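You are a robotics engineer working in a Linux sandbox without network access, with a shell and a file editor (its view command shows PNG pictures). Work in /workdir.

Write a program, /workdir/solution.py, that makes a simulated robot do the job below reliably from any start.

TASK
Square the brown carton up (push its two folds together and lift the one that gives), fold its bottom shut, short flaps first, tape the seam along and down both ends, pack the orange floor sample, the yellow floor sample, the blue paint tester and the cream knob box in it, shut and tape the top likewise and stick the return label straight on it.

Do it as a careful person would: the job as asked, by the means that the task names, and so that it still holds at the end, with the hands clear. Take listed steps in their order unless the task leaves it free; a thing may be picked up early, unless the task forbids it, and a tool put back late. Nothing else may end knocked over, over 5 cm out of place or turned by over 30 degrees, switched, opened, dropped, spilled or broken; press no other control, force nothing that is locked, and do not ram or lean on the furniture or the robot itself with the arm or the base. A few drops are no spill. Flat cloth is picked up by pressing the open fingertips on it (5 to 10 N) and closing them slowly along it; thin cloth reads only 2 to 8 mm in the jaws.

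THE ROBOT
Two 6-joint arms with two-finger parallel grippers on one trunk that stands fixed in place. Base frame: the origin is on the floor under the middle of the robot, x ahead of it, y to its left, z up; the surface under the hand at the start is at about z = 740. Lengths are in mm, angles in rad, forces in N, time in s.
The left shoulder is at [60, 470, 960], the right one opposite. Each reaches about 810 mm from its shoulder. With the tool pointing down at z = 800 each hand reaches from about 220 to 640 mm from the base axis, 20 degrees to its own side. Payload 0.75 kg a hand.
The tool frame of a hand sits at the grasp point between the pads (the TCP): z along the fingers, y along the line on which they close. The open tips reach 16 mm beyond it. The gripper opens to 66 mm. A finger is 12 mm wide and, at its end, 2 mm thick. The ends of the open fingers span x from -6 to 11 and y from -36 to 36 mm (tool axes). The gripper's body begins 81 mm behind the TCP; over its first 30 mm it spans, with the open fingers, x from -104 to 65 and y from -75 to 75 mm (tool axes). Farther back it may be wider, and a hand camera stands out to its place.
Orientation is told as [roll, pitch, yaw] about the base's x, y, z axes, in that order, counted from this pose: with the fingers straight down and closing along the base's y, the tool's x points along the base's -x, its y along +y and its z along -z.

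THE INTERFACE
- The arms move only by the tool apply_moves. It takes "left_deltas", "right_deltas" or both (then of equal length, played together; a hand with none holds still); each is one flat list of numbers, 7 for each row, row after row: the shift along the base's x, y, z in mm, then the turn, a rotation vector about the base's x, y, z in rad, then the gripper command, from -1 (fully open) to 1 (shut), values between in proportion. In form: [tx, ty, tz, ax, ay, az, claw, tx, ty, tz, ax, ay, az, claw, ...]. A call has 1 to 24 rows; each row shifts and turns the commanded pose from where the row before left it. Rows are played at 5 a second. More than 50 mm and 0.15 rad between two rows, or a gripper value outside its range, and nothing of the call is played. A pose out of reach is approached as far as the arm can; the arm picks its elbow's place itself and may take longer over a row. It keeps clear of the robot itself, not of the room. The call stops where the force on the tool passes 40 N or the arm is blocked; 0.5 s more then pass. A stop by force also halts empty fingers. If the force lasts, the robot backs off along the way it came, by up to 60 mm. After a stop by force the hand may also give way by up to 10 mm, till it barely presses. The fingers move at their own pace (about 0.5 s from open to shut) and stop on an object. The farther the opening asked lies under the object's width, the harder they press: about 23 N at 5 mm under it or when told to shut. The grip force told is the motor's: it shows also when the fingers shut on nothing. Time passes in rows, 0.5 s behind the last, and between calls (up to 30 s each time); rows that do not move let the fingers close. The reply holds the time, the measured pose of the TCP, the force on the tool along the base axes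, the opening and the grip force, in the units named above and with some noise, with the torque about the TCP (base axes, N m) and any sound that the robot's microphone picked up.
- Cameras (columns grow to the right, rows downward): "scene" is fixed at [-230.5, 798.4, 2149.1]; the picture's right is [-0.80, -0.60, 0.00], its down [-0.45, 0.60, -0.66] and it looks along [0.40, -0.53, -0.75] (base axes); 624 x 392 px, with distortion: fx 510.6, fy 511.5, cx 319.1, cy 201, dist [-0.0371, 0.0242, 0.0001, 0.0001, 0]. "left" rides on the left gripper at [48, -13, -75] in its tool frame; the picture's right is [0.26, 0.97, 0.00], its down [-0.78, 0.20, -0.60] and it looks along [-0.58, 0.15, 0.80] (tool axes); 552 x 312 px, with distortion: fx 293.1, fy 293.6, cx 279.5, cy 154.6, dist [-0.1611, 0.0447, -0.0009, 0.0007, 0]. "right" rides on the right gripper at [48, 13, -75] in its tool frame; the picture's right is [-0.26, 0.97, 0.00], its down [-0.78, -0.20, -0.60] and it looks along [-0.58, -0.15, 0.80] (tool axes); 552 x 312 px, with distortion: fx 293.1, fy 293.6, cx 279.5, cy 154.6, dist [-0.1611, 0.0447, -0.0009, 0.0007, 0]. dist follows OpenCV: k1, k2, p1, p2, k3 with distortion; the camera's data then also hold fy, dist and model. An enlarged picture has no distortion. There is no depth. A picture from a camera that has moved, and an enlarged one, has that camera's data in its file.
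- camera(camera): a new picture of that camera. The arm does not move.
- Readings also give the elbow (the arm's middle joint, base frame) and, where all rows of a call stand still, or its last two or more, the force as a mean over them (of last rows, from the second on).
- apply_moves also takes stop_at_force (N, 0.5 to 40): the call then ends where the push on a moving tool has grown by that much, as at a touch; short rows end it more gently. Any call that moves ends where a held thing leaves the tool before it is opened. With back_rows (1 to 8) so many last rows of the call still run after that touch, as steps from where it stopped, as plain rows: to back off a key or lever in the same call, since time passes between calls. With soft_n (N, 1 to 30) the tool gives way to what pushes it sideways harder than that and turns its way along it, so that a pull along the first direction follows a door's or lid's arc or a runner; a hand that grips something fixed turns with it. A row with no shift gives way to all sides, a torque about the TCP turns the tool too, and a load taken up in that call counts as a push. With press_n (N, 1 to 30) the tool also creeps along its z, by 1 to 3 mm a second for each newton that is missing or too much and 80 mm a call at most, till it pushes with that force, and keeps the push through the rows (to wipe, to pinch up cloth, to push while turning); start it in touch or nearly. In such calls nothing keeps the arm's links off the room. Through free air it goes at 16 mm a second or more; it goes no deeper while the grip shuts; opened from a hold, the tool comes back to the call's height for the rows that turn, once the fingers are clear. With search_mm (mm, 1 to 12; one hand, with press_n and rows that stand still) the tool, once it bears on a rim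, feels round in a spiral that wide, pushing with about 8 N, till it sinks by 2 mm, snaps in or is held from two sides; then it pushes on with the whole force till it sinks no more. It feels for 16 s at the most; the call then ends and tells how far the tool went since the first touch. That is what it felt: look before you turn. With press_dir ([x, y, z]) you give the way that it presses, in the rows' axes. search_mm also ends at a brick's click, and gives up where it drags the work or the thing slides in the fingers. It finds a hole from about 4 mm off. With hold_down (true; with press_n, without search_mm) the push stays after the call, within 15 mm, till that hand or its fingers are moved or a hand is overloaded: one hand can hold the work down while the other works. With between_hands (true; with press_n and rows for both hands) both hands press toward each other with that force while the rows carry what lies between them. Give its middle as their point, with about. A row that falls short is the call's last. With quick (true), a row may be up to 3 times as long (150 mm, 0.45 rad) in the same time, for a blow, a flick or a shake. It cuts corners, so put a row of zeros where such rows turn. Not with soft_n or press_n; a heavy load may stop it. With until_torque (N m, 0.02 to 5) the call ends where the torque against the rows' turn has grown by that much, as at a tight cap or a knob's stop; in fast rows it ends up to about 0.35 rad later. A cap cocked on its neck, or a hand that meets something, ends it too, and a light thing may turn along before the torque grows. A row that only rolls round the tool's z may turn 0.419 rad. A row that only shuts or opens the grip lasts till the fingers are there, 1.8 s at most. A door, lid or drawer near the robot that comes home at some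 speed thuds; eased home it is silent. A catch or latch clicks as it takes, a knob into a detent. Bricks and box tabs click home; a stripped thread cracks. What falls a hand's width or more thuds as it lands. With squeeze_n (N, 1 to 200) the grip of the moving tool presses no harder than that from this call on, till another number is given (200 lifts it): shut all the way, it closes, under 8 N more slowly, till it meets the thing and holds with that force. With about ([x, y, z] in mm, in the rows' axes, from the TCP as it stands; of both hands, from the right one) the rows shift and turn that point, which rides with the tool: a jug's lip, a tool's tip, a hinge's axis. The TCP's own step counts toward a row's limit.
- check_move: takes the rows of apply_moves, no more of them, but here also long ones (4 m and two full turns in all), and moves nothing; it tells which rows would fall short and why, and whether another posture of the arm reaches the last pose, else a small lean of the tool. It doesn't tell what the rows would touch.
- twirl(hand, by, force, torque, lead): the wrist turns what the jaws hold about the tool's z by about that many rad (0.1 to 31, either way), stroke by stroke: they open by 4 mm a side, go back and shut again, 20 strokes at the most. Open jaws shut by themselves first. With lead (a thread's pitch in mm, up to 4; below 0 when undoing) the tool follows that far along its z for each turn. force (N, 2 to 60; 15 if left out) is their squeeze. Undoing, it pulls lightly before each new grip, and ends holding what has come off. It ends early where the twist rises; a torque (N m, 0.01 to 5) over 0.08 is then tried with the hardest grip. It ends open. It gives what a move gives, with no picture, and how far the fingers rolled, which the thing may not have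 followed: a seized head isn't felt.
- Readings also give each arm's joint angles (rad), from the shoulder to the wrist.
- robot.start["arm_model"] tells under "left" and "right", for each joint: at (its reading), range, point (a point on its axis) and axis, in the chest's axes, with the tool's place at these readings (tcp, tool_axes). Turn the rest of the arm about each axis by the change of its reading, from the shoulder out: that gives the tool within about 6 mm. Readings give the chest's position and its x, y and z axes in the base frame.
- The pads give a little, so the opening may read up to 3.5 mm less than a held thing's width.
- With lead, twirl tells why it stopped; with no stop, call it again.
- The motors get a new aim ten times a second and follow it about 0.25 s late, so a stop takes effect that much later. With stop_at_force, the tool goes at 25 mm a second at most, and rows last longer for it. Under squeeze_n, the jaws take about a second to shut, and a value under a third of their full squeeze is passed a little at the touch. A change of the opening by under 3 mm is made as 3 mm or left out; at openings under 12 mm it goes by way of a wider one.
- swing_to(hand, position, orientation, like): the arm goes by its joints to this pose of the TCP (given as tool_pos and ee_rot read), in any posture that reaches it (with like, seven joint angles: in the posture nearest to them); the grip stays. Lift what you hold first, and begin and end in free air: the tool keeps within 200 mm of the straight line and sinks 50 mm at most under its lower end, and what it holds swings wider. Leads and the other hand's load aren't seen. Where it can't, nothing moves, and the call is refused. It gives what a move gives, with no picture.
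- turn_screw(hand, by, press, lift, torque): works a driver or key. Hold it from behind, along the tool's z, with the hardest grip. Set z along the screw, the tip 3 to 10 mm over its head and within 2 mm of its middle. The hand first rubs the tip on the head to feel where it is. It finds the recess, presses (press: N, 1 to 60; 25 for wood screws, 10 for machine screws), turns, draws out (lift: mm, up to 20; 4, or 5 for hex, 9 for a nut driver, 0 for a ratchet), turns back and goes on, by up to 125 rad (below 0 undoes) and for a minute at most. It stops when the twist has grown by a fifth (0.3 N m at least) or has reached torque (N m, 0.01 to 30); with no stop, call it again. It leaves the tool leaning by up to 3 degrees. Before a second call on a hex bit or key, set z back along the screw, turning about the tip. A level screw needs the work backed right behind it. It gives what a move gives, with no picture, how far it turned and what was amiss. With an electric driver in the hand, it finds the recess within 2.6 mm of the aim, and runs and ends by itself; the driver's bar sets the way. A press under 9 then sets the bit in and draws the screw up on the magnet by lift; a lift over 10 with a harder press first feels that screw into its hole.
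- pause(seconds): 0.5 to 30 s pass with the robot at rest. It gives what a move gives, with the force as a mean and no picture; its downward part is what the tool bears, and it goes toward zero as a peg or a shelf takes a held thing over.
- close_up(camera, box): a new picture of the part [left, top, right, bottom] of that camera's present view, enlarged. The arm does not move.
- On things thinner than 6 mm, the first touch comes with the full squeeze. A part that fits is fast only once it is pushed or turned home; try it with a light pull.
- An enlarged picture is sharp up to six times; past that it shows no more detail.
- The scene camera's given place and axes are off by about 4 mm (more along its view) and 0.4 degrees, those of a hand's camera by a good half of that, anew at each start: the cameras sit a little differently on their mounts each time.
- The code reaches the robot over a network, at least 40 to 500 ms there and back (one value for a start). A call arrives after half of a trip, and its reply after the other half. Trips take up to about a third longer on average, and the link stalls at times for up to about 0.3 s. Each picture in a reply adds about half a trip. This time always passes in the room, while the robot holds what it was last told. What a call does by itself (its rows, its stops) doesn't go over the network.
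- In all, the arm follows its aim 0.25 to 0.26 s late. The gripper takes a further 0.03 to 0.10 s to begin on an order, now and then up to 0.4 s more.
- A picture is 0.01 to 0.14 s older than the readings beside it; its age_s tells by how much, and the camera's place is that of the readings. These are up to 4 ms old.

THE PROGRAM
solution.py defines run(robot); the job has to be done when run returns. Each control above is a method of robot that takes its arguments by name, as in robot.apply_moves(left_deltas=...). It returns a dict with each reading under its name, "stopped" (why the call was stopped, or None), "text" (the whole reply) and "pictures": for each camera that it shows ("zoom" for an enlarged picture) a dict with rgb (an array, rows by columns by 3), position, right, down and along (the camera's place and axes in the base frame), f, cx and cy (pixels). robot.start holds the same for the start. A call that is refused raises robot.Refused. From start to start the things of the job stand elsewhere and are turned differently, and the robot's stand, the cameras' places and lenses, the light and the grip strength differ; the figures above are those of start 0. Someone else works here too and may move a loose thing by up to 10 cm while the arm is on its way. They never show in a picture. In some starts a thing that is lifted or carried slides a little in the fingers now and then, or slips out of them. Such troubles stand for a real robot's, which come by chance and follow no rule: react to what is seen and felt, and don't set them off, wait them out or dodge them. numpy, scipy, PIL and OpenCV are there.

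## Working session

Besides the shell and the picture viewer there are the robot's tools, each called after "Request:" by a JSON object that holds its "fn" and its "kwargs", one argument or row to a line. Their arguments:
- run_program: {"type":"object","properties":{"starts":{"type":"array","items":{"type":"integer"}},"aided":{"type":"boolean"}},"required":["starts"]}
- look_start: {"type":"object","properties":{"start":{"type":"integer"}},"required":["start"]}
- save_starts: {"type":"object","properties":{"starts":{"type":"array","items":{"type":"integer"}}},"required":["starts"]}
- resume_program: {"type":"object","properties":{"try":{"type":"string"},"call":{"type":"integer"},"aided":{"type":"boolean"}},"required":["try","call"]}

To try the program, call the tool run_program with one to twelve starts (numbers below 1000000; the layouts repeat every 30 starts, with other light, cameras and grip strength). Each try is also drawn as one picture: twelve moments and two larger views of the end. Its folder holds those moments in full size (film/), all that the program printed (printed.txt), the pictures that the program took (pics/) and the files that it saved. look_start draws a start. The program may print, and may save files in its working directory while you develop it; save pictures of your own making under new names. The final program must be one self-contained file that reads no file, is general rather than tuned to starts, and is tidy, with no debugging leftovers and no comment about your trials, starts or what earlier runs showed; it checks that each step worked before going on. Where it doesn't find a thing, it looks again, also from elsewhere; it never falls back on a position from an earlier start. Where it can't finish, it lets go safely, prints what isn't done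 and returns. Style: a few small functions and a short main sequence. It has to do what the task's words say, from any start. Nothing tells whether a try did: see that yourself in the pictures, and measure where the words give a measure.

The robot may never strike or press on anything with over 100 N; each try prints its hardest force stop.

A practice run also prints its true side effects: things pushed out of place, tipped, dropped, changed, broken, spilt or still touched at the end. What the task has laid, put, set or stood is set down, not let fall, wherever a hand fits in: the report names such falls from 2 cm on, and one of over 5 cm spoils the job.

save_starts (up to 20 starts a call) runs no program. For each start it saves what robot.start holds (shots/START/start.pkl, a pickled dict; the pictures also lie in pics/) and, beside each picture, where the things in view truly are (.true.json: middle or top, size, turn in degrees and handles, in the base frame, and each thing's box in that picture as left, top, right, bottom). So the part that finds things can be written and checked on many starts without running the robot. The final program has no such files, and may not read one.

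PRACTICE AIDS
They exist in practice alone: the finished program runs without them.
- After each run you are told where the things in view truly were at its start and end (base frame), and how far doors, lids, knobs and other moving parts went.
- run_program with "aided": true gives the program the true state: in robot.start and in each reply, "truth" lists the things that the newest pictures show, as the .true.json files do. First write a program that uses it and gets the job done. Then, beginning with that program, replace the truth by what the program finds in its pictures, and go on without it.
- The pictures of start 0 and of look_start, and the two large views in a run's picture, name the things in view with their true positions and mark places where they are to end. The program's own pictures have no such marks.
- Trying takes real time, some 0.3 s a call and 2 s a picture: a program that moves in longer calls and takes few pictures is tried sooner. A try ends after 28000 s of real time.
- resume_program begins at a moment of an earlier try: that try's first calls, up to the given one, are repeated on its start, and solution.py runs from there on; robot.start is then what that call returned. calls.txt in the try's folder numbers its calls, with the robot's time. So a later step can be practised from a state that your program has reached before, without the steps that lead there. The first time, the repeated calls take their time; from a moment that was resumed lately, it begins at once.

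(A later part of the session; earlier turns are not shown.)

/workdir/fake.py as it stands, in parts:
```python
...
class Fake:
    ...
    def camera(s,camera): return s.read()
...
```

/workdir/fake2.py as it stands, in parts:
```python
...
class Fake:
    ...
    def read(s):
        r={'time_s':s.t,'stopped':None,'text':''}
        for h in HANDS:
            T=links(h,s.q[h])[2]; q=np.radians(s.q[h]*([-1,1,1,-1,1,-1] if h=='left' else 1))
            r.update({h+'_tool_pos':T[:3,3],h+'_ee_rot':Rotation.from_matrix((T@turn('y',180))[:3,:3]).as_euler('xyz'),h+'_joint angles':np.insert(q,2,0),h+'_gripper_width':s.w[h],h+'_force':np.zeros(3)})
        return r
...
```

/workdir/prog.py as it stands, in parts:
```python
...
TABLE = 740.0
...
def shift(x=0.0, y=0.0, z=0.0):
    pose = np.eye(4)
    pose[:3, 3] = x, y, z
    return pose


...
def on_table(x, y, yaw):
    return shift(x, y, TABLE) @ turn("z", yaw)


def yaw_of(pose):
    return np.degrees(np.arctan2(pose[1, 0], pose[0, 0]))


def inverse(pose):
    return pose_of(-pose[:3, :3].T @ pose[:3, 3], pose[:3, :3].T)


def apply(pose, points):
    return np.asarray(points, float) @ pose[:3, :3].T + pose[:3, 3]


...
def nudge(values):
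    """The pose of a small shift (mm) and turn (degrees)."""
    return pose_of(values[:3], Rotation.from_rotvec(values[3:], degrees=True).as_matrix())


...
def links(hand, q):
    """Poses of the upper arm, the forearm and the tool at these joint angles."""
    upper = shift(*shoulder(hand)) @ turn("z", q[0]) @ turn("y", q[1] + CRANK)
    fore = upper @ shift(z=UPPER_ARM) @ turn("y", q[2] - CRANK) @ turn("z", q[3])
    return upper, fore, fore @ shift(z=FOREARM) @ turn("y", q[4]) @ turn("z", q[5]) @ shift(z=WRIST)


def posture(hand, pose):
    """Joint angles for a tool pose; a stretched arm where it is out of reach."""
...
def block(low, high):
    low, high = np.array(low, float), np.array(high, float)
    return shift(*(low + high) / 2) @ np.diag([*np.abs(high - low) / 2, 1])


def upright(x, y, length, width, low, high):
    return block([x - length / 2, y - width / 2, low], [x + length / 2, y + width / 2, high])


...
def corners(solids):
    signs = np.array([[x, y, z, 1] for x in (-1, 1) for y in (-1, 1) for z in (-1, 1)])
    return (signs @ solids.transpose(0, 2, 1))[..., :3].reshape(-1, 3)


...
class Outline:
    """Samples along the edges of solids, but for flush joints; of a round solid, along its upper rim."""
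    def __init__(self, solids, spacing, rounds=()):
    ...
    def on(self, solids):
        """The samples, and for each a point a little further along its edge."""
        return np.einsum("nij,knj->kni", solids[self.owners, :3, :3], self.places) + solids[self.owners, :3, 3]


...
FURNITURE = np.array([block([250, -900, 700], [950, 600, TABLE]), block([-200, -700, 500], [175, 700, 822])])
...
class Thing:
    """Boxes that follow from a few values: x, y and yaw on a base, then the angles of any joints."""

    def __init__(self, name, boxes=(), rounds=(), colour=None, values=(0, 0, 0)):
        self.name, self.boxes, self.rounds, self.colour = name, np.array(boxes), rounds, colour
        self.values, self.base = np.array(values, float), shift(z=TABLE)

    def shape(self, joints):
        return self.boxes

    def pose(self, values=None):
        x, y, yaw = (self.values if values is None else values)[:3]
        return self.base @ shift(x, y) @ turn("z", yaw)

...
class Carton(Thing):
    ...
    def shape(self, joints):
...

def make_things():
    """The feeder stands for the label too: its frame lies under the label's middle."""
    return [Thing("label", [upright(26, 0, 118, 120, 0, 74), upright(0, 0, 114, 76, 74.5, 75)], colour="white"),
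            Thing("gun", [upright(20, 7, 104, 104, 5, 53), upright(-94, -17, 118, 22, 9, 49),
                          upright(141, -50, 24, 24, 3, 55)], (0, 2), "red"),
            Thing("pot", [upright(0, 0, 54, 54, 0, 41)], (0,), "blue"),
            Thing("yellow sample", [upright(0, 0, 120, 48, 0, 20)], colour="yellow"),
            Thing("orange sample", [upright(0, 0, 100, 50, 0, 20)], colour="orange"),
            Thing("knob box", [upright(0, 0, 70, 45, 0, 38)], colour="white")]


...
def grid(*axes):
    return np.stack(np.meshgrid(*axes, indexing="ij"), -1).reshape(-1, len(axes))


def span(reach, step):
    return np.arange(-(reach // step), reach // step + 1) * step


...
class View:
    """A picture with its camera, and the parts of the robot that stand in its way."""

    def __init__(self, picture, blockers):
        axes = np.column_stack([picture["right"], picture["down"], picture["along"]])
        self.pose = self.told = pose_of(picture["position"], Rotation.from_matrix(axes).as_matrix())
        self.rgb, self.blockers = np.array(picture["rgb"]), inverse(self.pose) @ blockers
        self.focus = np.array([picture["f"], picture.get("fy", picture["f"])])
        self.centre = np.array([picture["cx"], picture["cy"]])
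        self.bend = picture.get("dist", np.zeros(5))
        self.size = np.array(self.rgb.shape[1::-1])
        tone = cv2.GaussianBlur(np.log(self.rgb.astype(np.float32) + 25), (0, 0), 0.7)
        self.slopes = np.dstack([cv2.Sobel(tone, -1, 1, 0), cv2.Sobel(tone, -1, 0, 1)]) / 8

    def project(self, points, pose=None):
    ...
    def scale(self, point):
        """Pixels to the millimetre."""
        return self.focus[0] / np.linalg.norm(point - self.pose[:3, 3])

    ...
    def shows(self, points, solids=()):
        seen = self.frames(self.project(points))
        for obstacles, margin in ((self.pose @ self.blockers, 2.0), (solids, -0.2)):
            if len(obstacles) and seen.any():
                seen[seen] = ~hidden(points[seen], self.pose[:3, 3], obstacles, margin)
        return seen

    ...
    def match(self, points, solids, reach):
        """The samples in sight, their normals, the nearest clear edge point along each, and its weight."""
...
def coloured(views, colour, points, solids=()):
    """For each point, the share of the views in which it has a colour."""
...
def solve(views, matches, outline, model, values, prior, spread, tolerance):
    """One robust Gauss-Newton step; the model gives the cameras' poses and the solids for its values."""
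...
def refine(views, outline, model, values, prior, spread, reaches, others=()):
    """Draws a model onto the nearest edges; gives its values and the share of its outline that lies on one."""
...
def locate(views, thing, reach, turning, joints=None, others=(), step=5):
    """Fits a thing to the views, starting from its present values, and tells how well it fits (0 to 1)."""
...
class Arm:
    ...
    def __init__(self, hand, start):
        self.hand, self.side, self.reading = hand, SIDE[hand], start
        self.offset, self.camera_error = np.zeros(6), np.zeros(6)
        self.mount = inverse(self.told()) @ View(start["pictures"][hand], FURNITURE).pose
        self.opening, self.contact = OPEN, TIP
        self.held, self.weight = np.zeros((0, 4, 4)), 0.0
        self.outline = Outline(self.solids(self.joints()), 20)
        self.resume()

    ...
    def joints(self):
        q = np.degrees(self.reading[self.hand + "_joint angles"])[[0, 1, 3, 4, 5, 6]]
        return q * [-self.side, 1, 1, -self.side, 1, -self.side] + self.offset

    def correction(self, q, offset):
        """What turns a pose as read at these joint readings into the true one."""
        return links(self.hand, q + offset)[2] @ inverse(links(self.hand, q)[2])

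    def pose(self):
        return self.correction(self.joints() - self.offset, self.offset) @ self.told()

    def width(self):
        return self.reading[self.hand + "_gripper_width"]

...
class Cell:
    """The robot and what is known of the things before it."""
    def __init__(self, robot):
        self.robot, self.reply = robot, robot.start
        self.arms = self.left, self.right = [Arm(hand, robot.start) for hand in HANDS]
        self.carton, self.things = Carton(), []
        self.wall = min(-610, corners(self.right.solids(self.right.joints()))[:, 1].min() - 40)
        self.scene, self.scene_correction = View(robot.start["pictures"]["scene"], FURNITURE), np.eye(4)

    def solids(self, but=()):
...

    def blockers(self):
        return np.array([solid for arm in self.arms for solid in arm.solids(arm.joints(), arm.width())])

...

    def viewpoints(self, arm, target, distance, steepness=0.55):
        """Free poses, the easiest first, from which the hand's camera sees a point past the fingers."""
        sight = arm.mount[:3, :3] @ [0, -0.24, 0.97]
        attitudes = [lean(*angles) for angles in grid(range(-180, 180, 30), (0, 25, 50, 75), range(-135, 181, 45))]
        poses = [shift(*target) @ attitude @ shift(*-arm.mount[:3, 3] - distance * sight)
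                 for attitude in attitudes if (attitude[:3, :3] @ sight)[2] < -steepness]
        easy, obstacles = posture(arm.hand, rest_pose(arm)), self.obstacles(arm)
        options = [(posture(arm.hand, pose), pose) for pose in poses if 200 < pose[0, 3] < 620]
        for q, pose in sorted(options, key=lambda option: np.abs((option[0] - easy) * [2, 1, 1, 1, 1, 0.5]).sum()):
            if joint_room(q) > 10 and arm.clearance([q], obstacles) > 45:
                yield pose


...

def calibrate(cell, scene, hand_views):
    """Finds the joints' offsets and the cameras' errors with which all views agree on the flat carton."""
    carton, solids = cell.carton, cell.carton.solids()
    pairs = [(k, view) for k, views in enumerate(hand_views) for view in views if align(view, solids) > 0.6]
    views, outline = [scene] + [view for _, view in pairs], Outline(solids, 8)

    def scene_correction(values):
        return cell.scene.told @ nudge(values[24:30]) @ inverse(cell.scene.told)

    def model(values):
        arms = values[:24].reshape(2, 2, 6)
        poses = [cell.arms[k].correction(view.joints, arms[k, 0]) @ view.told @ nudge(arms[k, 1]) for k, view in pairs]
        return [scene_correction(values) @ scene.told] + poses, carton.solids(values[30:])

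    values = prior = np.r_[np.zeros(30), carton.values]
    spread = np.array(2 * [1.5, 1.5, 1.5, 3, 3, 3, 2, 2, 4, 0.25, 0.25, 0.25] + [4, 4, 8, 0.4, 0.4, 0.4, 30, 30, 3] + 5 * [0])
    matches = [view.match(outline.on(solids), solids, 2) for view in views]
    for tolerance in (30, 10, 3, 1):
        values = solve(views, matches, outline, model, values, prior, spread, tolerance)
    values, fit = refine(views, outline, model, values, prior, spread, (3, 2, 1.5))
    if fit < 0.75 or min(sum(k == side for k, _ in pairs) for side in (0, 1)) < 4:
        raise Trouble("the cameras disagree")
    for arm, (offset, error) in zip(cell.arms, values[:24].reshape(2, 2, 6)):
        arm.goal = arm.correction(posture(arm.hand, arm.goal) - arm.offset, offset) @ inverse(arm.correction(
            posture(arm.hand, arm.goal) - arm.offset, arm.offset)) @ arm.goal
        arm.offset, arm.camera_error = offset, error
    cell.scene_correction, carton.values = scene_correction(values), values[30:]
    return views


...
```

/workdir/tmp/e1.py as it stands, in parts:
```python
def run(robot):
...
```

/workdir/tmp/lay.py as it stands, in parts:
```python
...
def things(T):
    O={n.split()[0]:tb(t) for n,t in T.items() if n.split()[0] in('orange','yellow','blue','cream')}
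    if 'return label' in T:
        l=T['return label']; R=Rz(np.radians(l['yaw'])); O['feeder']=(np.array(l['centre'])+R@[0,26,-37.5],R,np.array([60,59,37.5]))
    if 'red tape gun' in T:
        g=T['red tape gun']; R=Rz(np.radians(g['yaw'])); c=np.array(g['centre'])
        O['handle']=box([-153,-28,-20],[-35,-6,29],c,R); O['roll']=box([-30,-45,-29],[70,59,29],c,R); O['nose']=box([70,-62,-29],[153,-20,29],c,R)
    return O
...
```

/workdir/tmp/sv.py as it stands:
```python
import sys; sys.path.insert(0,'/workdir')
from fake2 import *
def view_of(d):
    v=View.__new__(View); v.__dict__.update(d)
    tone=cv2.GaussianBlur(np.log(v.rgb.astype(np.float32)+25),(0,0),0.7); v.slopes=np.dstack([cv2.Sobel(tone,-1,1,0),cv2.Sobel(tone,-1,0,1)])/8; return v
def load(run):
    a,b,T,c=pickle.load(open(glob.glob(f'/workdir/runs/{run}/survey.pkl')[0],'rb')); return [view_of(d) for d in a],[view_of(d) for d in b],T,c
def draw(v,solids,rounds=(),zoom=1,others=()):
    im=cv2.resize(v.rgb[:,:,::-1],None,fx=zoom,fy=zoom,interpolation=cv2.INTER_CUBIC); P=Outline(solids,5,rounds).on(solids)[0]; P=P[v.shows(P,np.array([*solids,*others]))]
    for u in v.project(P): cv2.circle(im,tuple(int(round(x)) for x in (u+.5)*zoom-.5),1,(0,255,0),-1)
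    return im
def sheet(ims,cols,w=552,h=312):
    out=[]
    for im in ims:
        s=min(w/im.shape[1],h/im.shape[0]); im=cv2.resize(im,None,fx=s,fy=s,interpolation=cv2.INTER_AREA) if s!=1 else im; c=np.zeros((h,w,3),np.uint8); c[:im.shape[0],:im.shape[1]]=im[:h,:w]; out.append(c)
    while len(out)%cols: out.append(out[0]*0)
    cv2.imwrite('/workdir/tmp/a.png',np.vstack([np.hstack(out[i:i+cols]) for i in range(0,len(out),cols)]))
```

View /workdir/tmp/a.png

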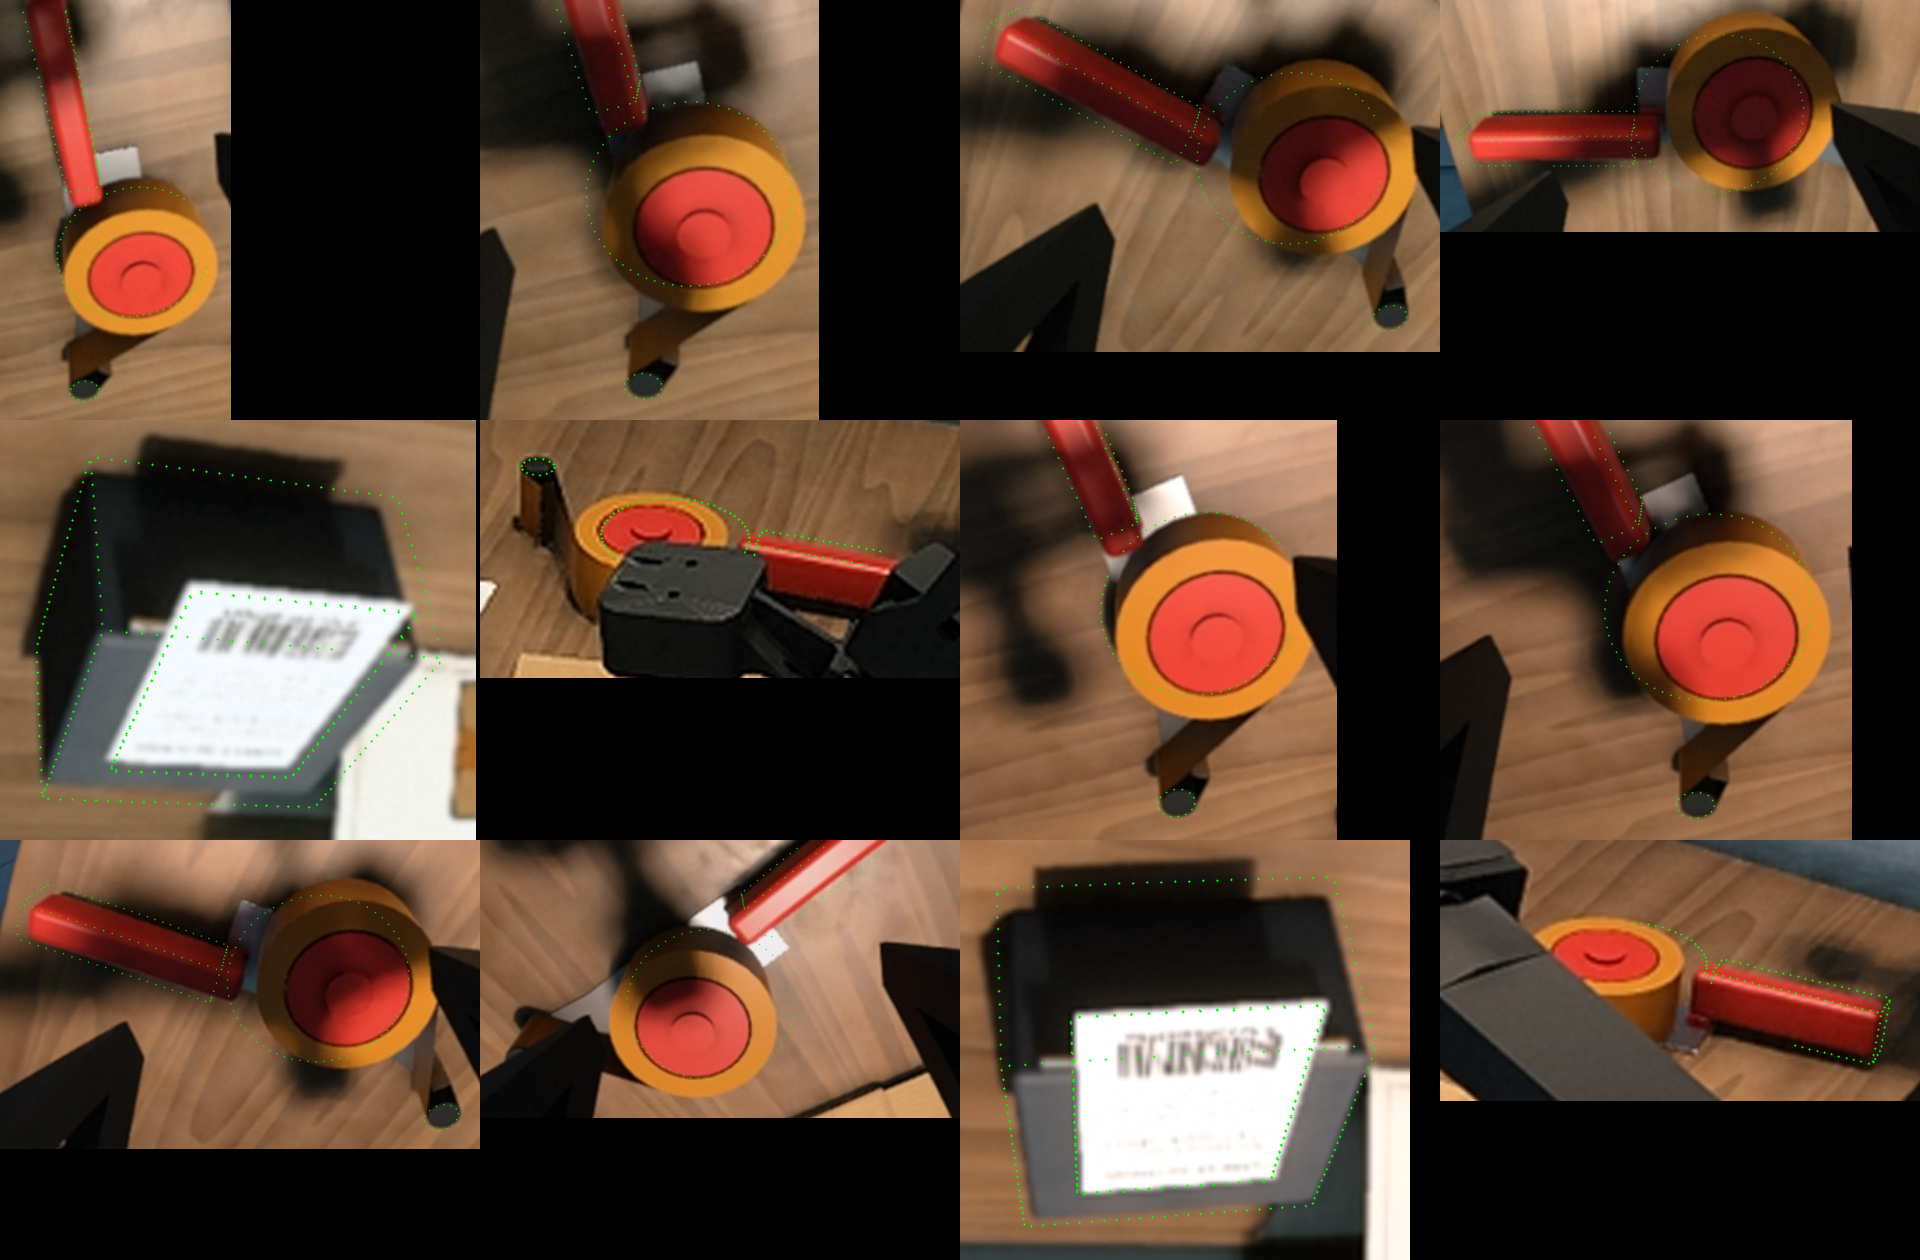

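```bash
cd /workdir/tmp && cat > t7.py <<'E'
from sv import *
ims=[]
def crop(v,S,R,z):
    im=draw(v,S,R,z); u=v.project(corners(S)); a=np.maximum((u.min(0)-10)*z,0).astype(int); b=((u.max(0)+10)*z).astype(int); return im[a[1]:b[1],a[0]:b[0]]
def gun(p): return np.array([upright(p[0],p[1],p[2],p[2],5,p[3]),block([p[4],p[5],p[6]],[p[7],p[8],p[9]]),upright(p[10],p[11],p[12],p[12],3,p[13]),upright(p[0],p[1],p[14],p[14],50,p[3]+1)])
def feeder(p): return np.array([block([p[0],-p[2],0],[p[1],p[2],p[3]]),upright(0,0,p[4],p[5],74.6,75)])
for run in('076_start32','076_start53','076_start31','076_start41'):
    V,M,T,c=load(run); t=T['brown carton']; tr=on_table(*apply(on_table(*t['centre'][:2],t['yaw']),[80,0,0])[:2],t['yaw']+90); fix=on_table(*c[:3])@inverse(tr)
    g=T['red tape gun']; G=fix@on_table(*g['centre'][:2],g['yaw']); l=T['return label']; L=fix@on_table(*l['centre'][:2],l['yaw']+90)
    vs=[M[3],M[5],M[6],M[7]]; p=np.array([38,13,100,53,-152,-26,10,-20,-8,47,141,-50,24,55,70.])
    p,f=refine(vs,Outline(G@gun(p),3,(0,2,3)),lambda p:([v.pose for v in vs],G@gun(p)),p,p,[5]*15,(8,6,5,4,3,2,2)); print('gun',p,round(f,2))
    if run[-2:]=='53': ims+=[crop(v,G@gun(p),(0,2,3),3) for v in vs]
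    vs=[M[3],M[4],M[2],M[0]]+V[8:]; p=np.array([-22,85,58,74,114,76.])
    p,f=refine(vs,Outline(L@feeder(p),3),lambda p:([v.pose for v in vs],L@feeder(p)),p,p,[5]*6,(6,5,4,3,2,2)); print('feeder',p,round(f,2))
    ims+=[crop(v,L@feeder(p),(),4) for v in (M[4],M[0])] if run[-2:] in('32','53') else []
sheet([i for i in ims if i.size],4,480,400)
E
python3 t7.py
```

```text
gun [  43.3   11.9  107.3   49.1 -144.3  -23.5   10.6  -16.4   -5.7   45.7  146.7  -46.7   22.6   50.9   75.2] 0.97
feeder [-25.1  86.3  57.9  70.7 119.5  75.3] 0.88
gun [  36.1    9.5  107.6   52.1 -151.   -25.9    9.1  -24.    -8.9   46.7  140.1  -50.    23.1   53.5   73. ] 0.97
feeder [-24.9  81.2  58.1  72.4 121.9  76.3] 0.92
gun [  39.1    9.7  105.9   54.  -152.   -27.3   17.3  -20.1   -6.6   44.6  142.7  -49.6   22.8   55.3   74.7] 0.98
feeder [-25.4  81.4  58.7  72.9 114.   79.2] 0.91
gun [  36.5   10.5  107.6   54.  -149.9  -25.6   13.4  -22.1   -7.8   44.6  140.2  -47.7   23.1   57.9   75.2] 0.97
feeder [-23.4  86.5  58.9  72.4 120.   77.2] 0.97
```

View /workdir/tmp/a.png

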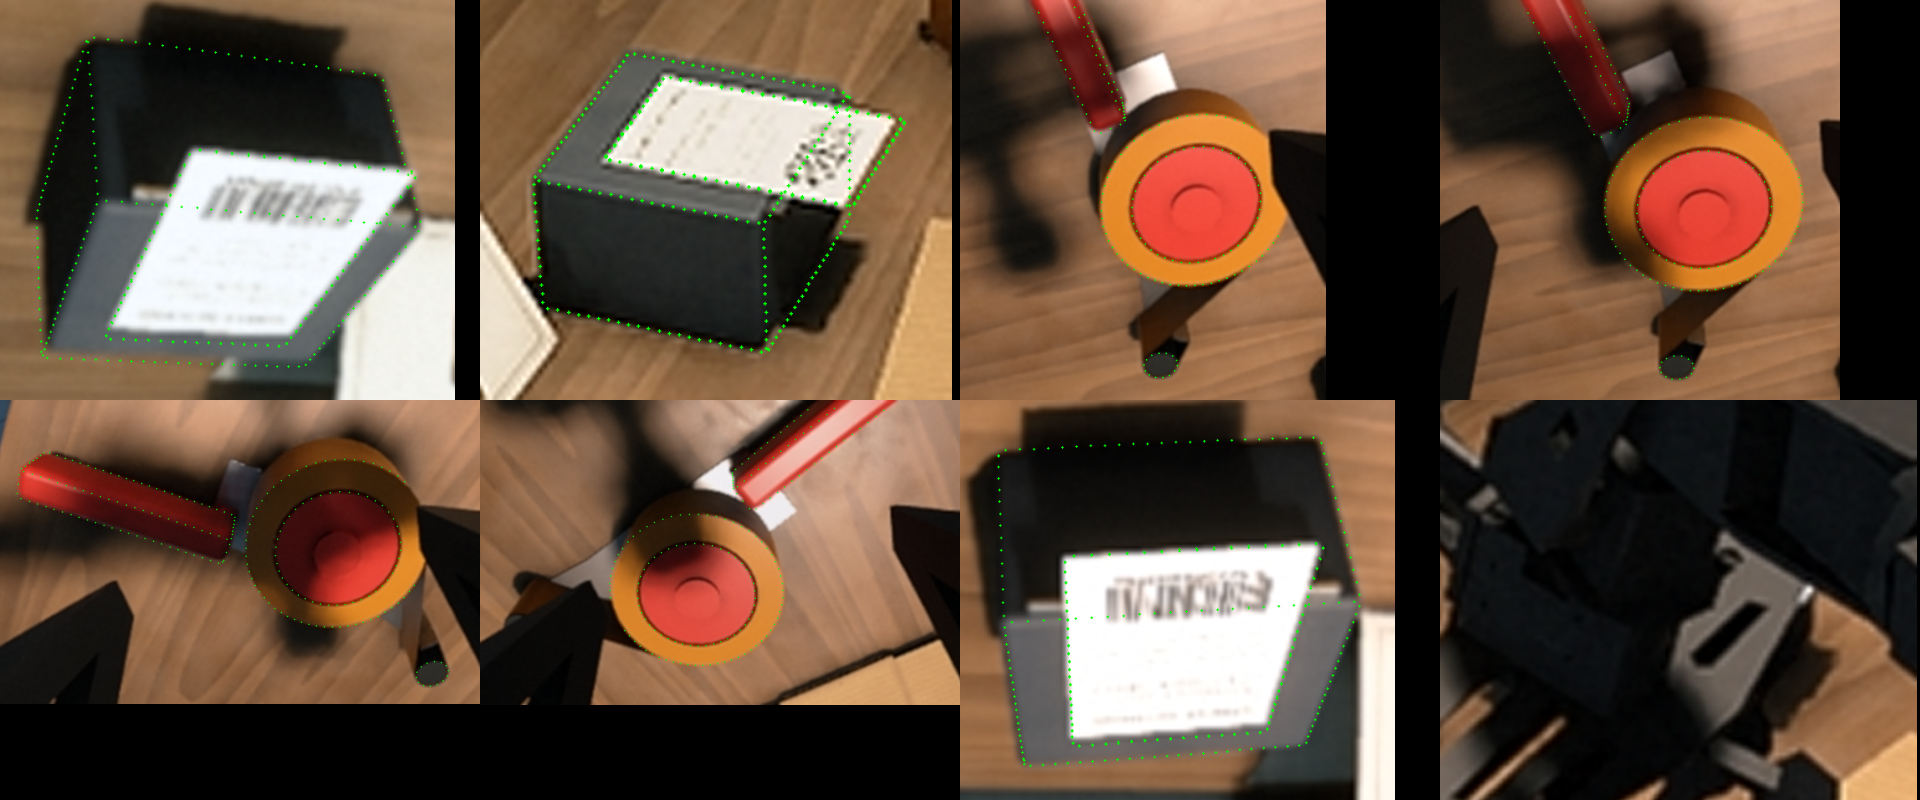

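```bash
cd /workdir && python3 - <<'E'
p='src/2_solids.py'; s=open(p).read()
s=s.replace('''    def __init__(self, name, boxes=(), rounds=(), colour=None, values=(0, 0, 0)):
        self.name, self.boxes, self.rounds, self.colour = name, np.array(boxes), rounds, colour
''','''    def __init__(self, name, boxes=(), rounds=(), colour=None, turning=90, values=(0, 0, 0)):
        self.name, self.boxes, self.rounds, self.colour, self.turning = name, np.array(boxes), rounds, colour, turning
''')
s=s[:s.index('def make_things')]+'''def make_things():
    """The label on its feeder, the tape gun (hub, roll, roller, handle) and the goods, as they are packed."""
    return [Thing("label", [upright(0, 0, 114, 76, 74.4, 75), upright(30, 0, 110, 117, 0, 72.5)], (), "white", 60),
            Thing("tape gun", [upright(0, 0, 74.5, 74.5, 50, 55), upright(0, 0, 107, 107, 5, 54),
                               upright(103, -59.5, 23, 23, 3, 55), upright(-124, -27, 130, 18, 10, 46)], (0, 1, 2), "red"),
            Thing("orange sample", [upright(0, 0, 100, 50, 0, 20)], (), "orange"),
            Thing("yellow sample", [upright(0, 0, 120, 48, 0, 20)], (), "yellow"),
            Thing("knob box", [upright(0, 0, 70, 45, 0, 38)], (), "white"),
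            Thing("paint tester", [upright(0, 0, 54, 54, 0, 41)], (0,), "blue", 0)]
'''
open(p,'w').write(s)
p='src/4_arms.py'; s=open(p).read()
a=s.index('    def blockers(self):'); b=s.index('    def viewpoints')
s=s[:a]+'''    def view(self, picture, arm=None):
        """A picture of the scene camera, or of the one on an arm, with its true pose."""
        blockers = np.concatenate([one.solids(one.joints(), one.width())[:12 if one is arm else None] for one in self.arms])
        view = View(picture)
        view.arm, view.joints = arm, arm and arm.joints() - arm.offset
        view.pose = self.camera_pose(view, self.errors)
        view.blockers = inverse(view.pose) @ blockers
        return view

    def camera_pose(self, view, errors):
        """`errors` holds in five rows each arm's joint offsets, each hand camera's error and the scene camera's."""
        if view.arm is None:
            return self.scene.pose @ nudge(errors[4]) @ inverse(self.scene.pose) @ view.told
        k = self.arms.index(view.arm)
        return view.arm.correction(view.joints, errors[k]) @ view.told @ nudge(errors[2 + k])

    def hand_view(self, arm):
        return self.view(self.robot.camera(camera=arm.hand)["pictures"][arm.hand], arm)

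    def scene_view(self, points):
        """An enlarged picture of the part of the scene that holds these points."""
        pixels = np.clip(self.scene.project(points), 0, self.scene.size - 1)
        box = [*np.maximum(pixels.min(0) - 12, 0), *np.minimum(pixels.max(0) + 12, self.scene.size)]
        return self.view(self.robot.close_up(camera="scene", box=[int(edge) for edge in box])["pictures"]["zoom"])

'''+s[b:]
s=s.replace('''        self.scene, self.scene_correction = View(robot.start["pictures"]["scene"], FURNITURE), np.eye(4)
''','''        self.scene, self.errors = View(robot.start["pictures"]["scene"]), np.zeros((5, 6))
''').replace('''        self.offset, self.camera_error = np.zeros(6), np.zeros(6)
''','''        self.offset = np.zeros(6)
''').replace('[hand], FURNITURE).pose','[hand]).pose')
s=s.replace('''    def width(self):''','''    def set_offset(self, offset):
        q = posture(self.hand, self.goal)
        self.goal, self.offset = links(self.hand, q - self.offset + offset)[2], offset

    def width(self):''')
open(p,'w').write(s)
p='src/3_sight.py'; s=open(p).read()
s=s.replace('def __init__(self, picture, blockers):','def __init__(self, picture):').replace('inverse(self.pose) @ blockers','np.zeros((0, 4, 4))')
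open(p,'w').write(s)
p='src/5_survey.py'; s=open(p).read()
s=s[:s.index('def calibrate(')]+'''def calibrate(cell, views, things):
    """Finds the joints' offsets and the cameras' errors with which all views agree on the things."""
    shapes = [thing.shape(thing.values[3:]) for thing in things]
    starts = np.cumsum([0] + [len(shape) for shape in shapes])

    def model(values):
        solids = [on_table(*place) @ shape for place, shape in zip(values[30:].reshape(-1, 3), shapes)]
        return [cell.camera_pose(view, values[:30].reshape(5, 6)) for view in views], np.concatenate(solids)

    prior = np.r_[np.zeros(30), np.ravel([thing.values[:3] for thing in things])]
    spread = np.array(2 * [1, 0.6, 0.6, 2.5, 2.5, 2.5] + 2 * [1.8, 1.8, 4, 0.25, 0.25, 0.25]
                      + [4, 4, 8, 0.4, 0.4, 0.4] + len(things) * [30, 30, 5])
    values = np.r_[cell.errors.ravel(), prior[30:]]
    solids = model(values)[1]
    outline = Outline(solids, 8, [start + k for start, thing in zip(starts, things) for k in thing.rounds])
    matches = [view.match(outline.on(solids), solids, 4) for view in views]
    for tolerance in (30, 10, 3, 1) if not cell.errors.any() else ():
        values = solve(views, matches, outline, model, values, prior, spread, tolerance)
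    values, fit = refine(views, outline, model, values, prior, spread, (5, 4, 3, 2, 1.5))
    cell.errors = values[:30].reshape(5, 6)
    for arm, offset in zip(cell.arms, cell.errors):
        arm.set_offset(offset)
    for thing, place in zip(things, values[30:].reshape(-1, 3)):
        thing.values[:3] = place
    return fit


def candidates(views, thing, others):
    """The few places on the bench where the views show most of a thing's colour, and little of it around."""
    xs, ys, mark = np.arange(250, 800, 7), np.arange(-620, 480, 7), thing.boxes[0]
    share = coloured(views, thing.colour, grid(xs, ys, [TABLE + mark[2, 3] + mark[2, 2]]), others)
    near, wide = (cv2.GaussianBlur(share.reshape(len(xs), -1), (0, 0), mark[1, 1] / k) for k in (10, 3.5))
    score = near - wide
    peaks = np.argwhere((score == cv2.dilate(score, np.ones((9, 9)))) & (score > 0.06))
    return [(xs[i], ys[j]) for i, j in sorted(peaks, key=lambda peak: -score[tuple(peak)])[:4]]


def likeness(views, thing, reach, turning, others):
    """Fits a thing to the three views that show it best, and tells how well its edges and its colour agree."""
    def top():
        return apply(thing.solids()[0], grid(span(0.7, 0.35), span(0.7, 0.35), [1]))

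    views = sorted(views, key=lambda view: -view.shows(top(), others).mean()**2 * view.scale(top()[0]))[:3]
    fit = locate(views, thing, reach, turning, others=others, step=4)
    return fit * min(1, 2.5 * coloured(views, thing.colour, top(), others).mean())


def find(views, thing, others):
    """Looks for a thing all over the bench; tells whether it is there."""
    best = 0, thing.values
    for x, y in candidates(views, thing, others):
        thing.values = np.array([x, y, 0.0])
        best = max(best, (likeness(views, thing, 20, thing.turning, others), thing.values), key=lambda entry: entry[0])
        if VERBOSE: print("   ", thing.name, thing.values, "%.2f" % likeness(views, thing, 4, 0, others))
    thing.values = best[1]
    return best[0] > 0.6
'''
open(p,'w').write(s)
E
python3 build.py; cat > tmp/t8.py <<'E'
from sv import *
import prog,time
prog.VERBOSE=len(sys.argv)>1
NAMES={'label':'return label','tape gun':'red tape gun','orange sample':'orange floor sample','yellow sample':'yellow floor sample','knob box':'cream knob box','paint tester':'blue paint tester'}
def tv(T,th):
    if th.name=='carton': t=T['brown carton']; return np.r_[apply(on_table(*t['centre'][:2],t['yaw']),[80,0,0])[:2],t['yaw']+90]
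    t=T[NAMES[th.name]]; P=on_table(*t['centre'][:2],t['yaw']+90*(th.name=='label'))@(shift(38,10) if 'gun' in th.name else np.eye(4)); return np.r_[P[:2,3],yaw_of(P)]
def err(T,th): e=th.values[:3]-tv(T,th); e[2]=(e[2]+90)%180-90 if th.turning else 0; return e
if __name__=='__main__':
  for run in sys.argv[1:] or ('076_start31','076_start32','076_start41','076_start53'):
    V,M,T,c=load(run); k=int(run[-2:])%30; cell=Cell(Fake(k)); cell.carton.values=c; cell.things=[cell.carton]; t0=time.time()
    cell.scene.pose=V[0].told
    for v,a in zip(V+M,[None]+[cell.left]*7+[cell.right]*7+[None]+[cell.left]*2+[cell.right]*5): v.arm=a
    print(run,'fit %.2f'%calibrate(cell,V,cell.things),err(T,cell.carton),cell.errors[:2].ravel()); VV=V+M[:5]
    for v in VV: v.pose=cell.camera_pose(v,cell.errors)
    for th in make_things():
        ok=find(VV,th,cell.solids()); cell.things.append(th)
        print(th.name[:6],int(ok),err(T,th),end=' ')
    print('\n fit %.2f'%calibrate(cell,VV,cell.things),cell.errors[:2].ravel(),'%.0fs'%(time.time()-t0)); print(*[err(T,th) for th in cell.things])
E
cd tmp; python3 t8.py; python3 t8.py 076_start41 | grep '^  '
```

```text
076_start31 fit 0.98 [7.  3.6 0.2] [ 0.2  0.3 -0.4  1.1 -0.1  1.9  0.8  0.6 -0.4 -0.8 -2.8 -3.6]
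label 1 [5.3 4.8 0.4] tape g 1 [ 6.8  4.4 -5.2] orange 1 [6.  1.5 0.8] yellow 1 [5.5 6.8 0.1] knob b 1 [4.6 4.8 0.2] paint  1 [3.2 0.3 0. ] 
 fit 0.96 [ 0.1  0.1 -0.4  1.1 -0.2  1.7  0.7  0.5 -0.3 -0.8 -2.9 -3.9] 13s
[8.  2.7 0.3] [7.1 4.2 0.4] [ 7.1  4.  -4.7] [6.4 0.5 0.7] [6.  1.4 0.3] [5.1 3.7 0.3] [ 5.3 -0.   0. ]
076_start32 fit 0.98 [ 0.9 -0.8 -0.2] [-0.1  0.1  0.2  0.3 -1.1  2.9  1.8  1.  -0.6 -4.9 -1.4  0.9]
label 1 [-3.5 -2.1  0.2] tape g 1 [-1.4  0.6 -0. ] orange 1 [ 1.5 -4.4  0.9] yellow 1 [-1.5  0.8  0.2] knob b 1 [ 0.1 -0.8  0. ] paint  1 [ 0.8 -2.9  0. ] 
 fit 0.96 [-0.1  0.1  0.2  0.3 -1.1  3.   1.9  0.8 -0.5 -5.  -1.4  0.8] 13s
[ 1.3 -0.6 -0.2] [-0.8 -0.6  0.5] [-0.4  1.1  0.4] [ 1.6 -1.6  0.4] [-0.  -1.1  0.2] [ 0.4 -0.9 -0.2] [ 4.  -2.9  0. ]
076_start41 fit 0.99 [4.9 3.8 0.1] [-0.7  0.4 -0.2  2.6 -0.8 -0.3 -0.4  0.1 -0.2  2.8 -1.2 -4.2]
label 1 [5.1 4.5 0.9] tape g 1 [3.6 5.3 0.4] orange 1 [3.3 3.8 0.3] yellow 1 [4.1 2.3 0.2] knob b 1 [ 3.4  4.3 -0.8] paint  1 [1.7 6.1 0. ] 
 fit 0.98 [-0.7  0.3 -0.2  2.6 -0.9 -0.2 -0.5  0.1 -0.2  2.8 -1.2 -4.1] 14s
[5.2 2.7 0. ] [ 4.   3.4 -0.3] [3.4 4.4 0.6] [ 4.   2.3 -0.2] [4.8 1.6 0.2] [ 3.6  3.1 -0.5] [2.7 3.9 0. ]
076_start53 fit 0.98 [-0.4  0.7  0.5] [ 0.9 -0.1  0.5 -2.1 -0.2 -4.2  0.5  0.4 -0.2 -0.7 -0.6  0. ]
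label 1 [-1.2  1.4  0.3] tape g 1 [-1.1  0.1  0.5] orange 1 [-2.1 -0.7  1. ] yellow 1 [-4.9 -0.3  0.6] knob b 1 [-4.5 -0.5  0.3] paint  1 [-0.7 -4.4  0. ] 
 fit 0.97 [ 0.9 -0.3  0.6 -2.  -0.2 -4.1  0.5  0.3 -0.1 -0.7 -0.6  0.1] 14s
[-0.2  0.7  0.3] [-1.2  2.2  0.2] [-0.5  0.3  1.1] [-1.8 -0.9  1. ] [-3.3  0.3  0.4] [-3.  -0.3  0.6] [-0.6 -1.2  0. ]
    label [ 670.1 -357.5   -9.1] 0.95
    label [723.9 -78.  -23.5] 0.31
    label [273.  457.7  38.7] 0.43
    label [783.3 230.1 -30.4] 0.38
    tape gun [ 476.3 -487.8    6.4] 0.98
    orange sample [ 452.  -437.7   16.7] 0.30
    orange sample [ 552.6 -521.4  -43.6] 0.39
    orange sample [ 384.  -521.3   31.7] 0.13
    yellow sample [791.4  64.1  80.3] 0.17
    knob box [699.1 -85.4  28. ] 0.49
    knob box [735.6 263.3 -89.4] 0.40
    knob box [683.2  71.4 -25.7] 0.35
    paint tester [597.7 -77.9   0. ] 0.95
    paint tester [777.7 432.    0. ] 0.53
    paint tester [ 273.4 -650.2    0. ] 0.55
```

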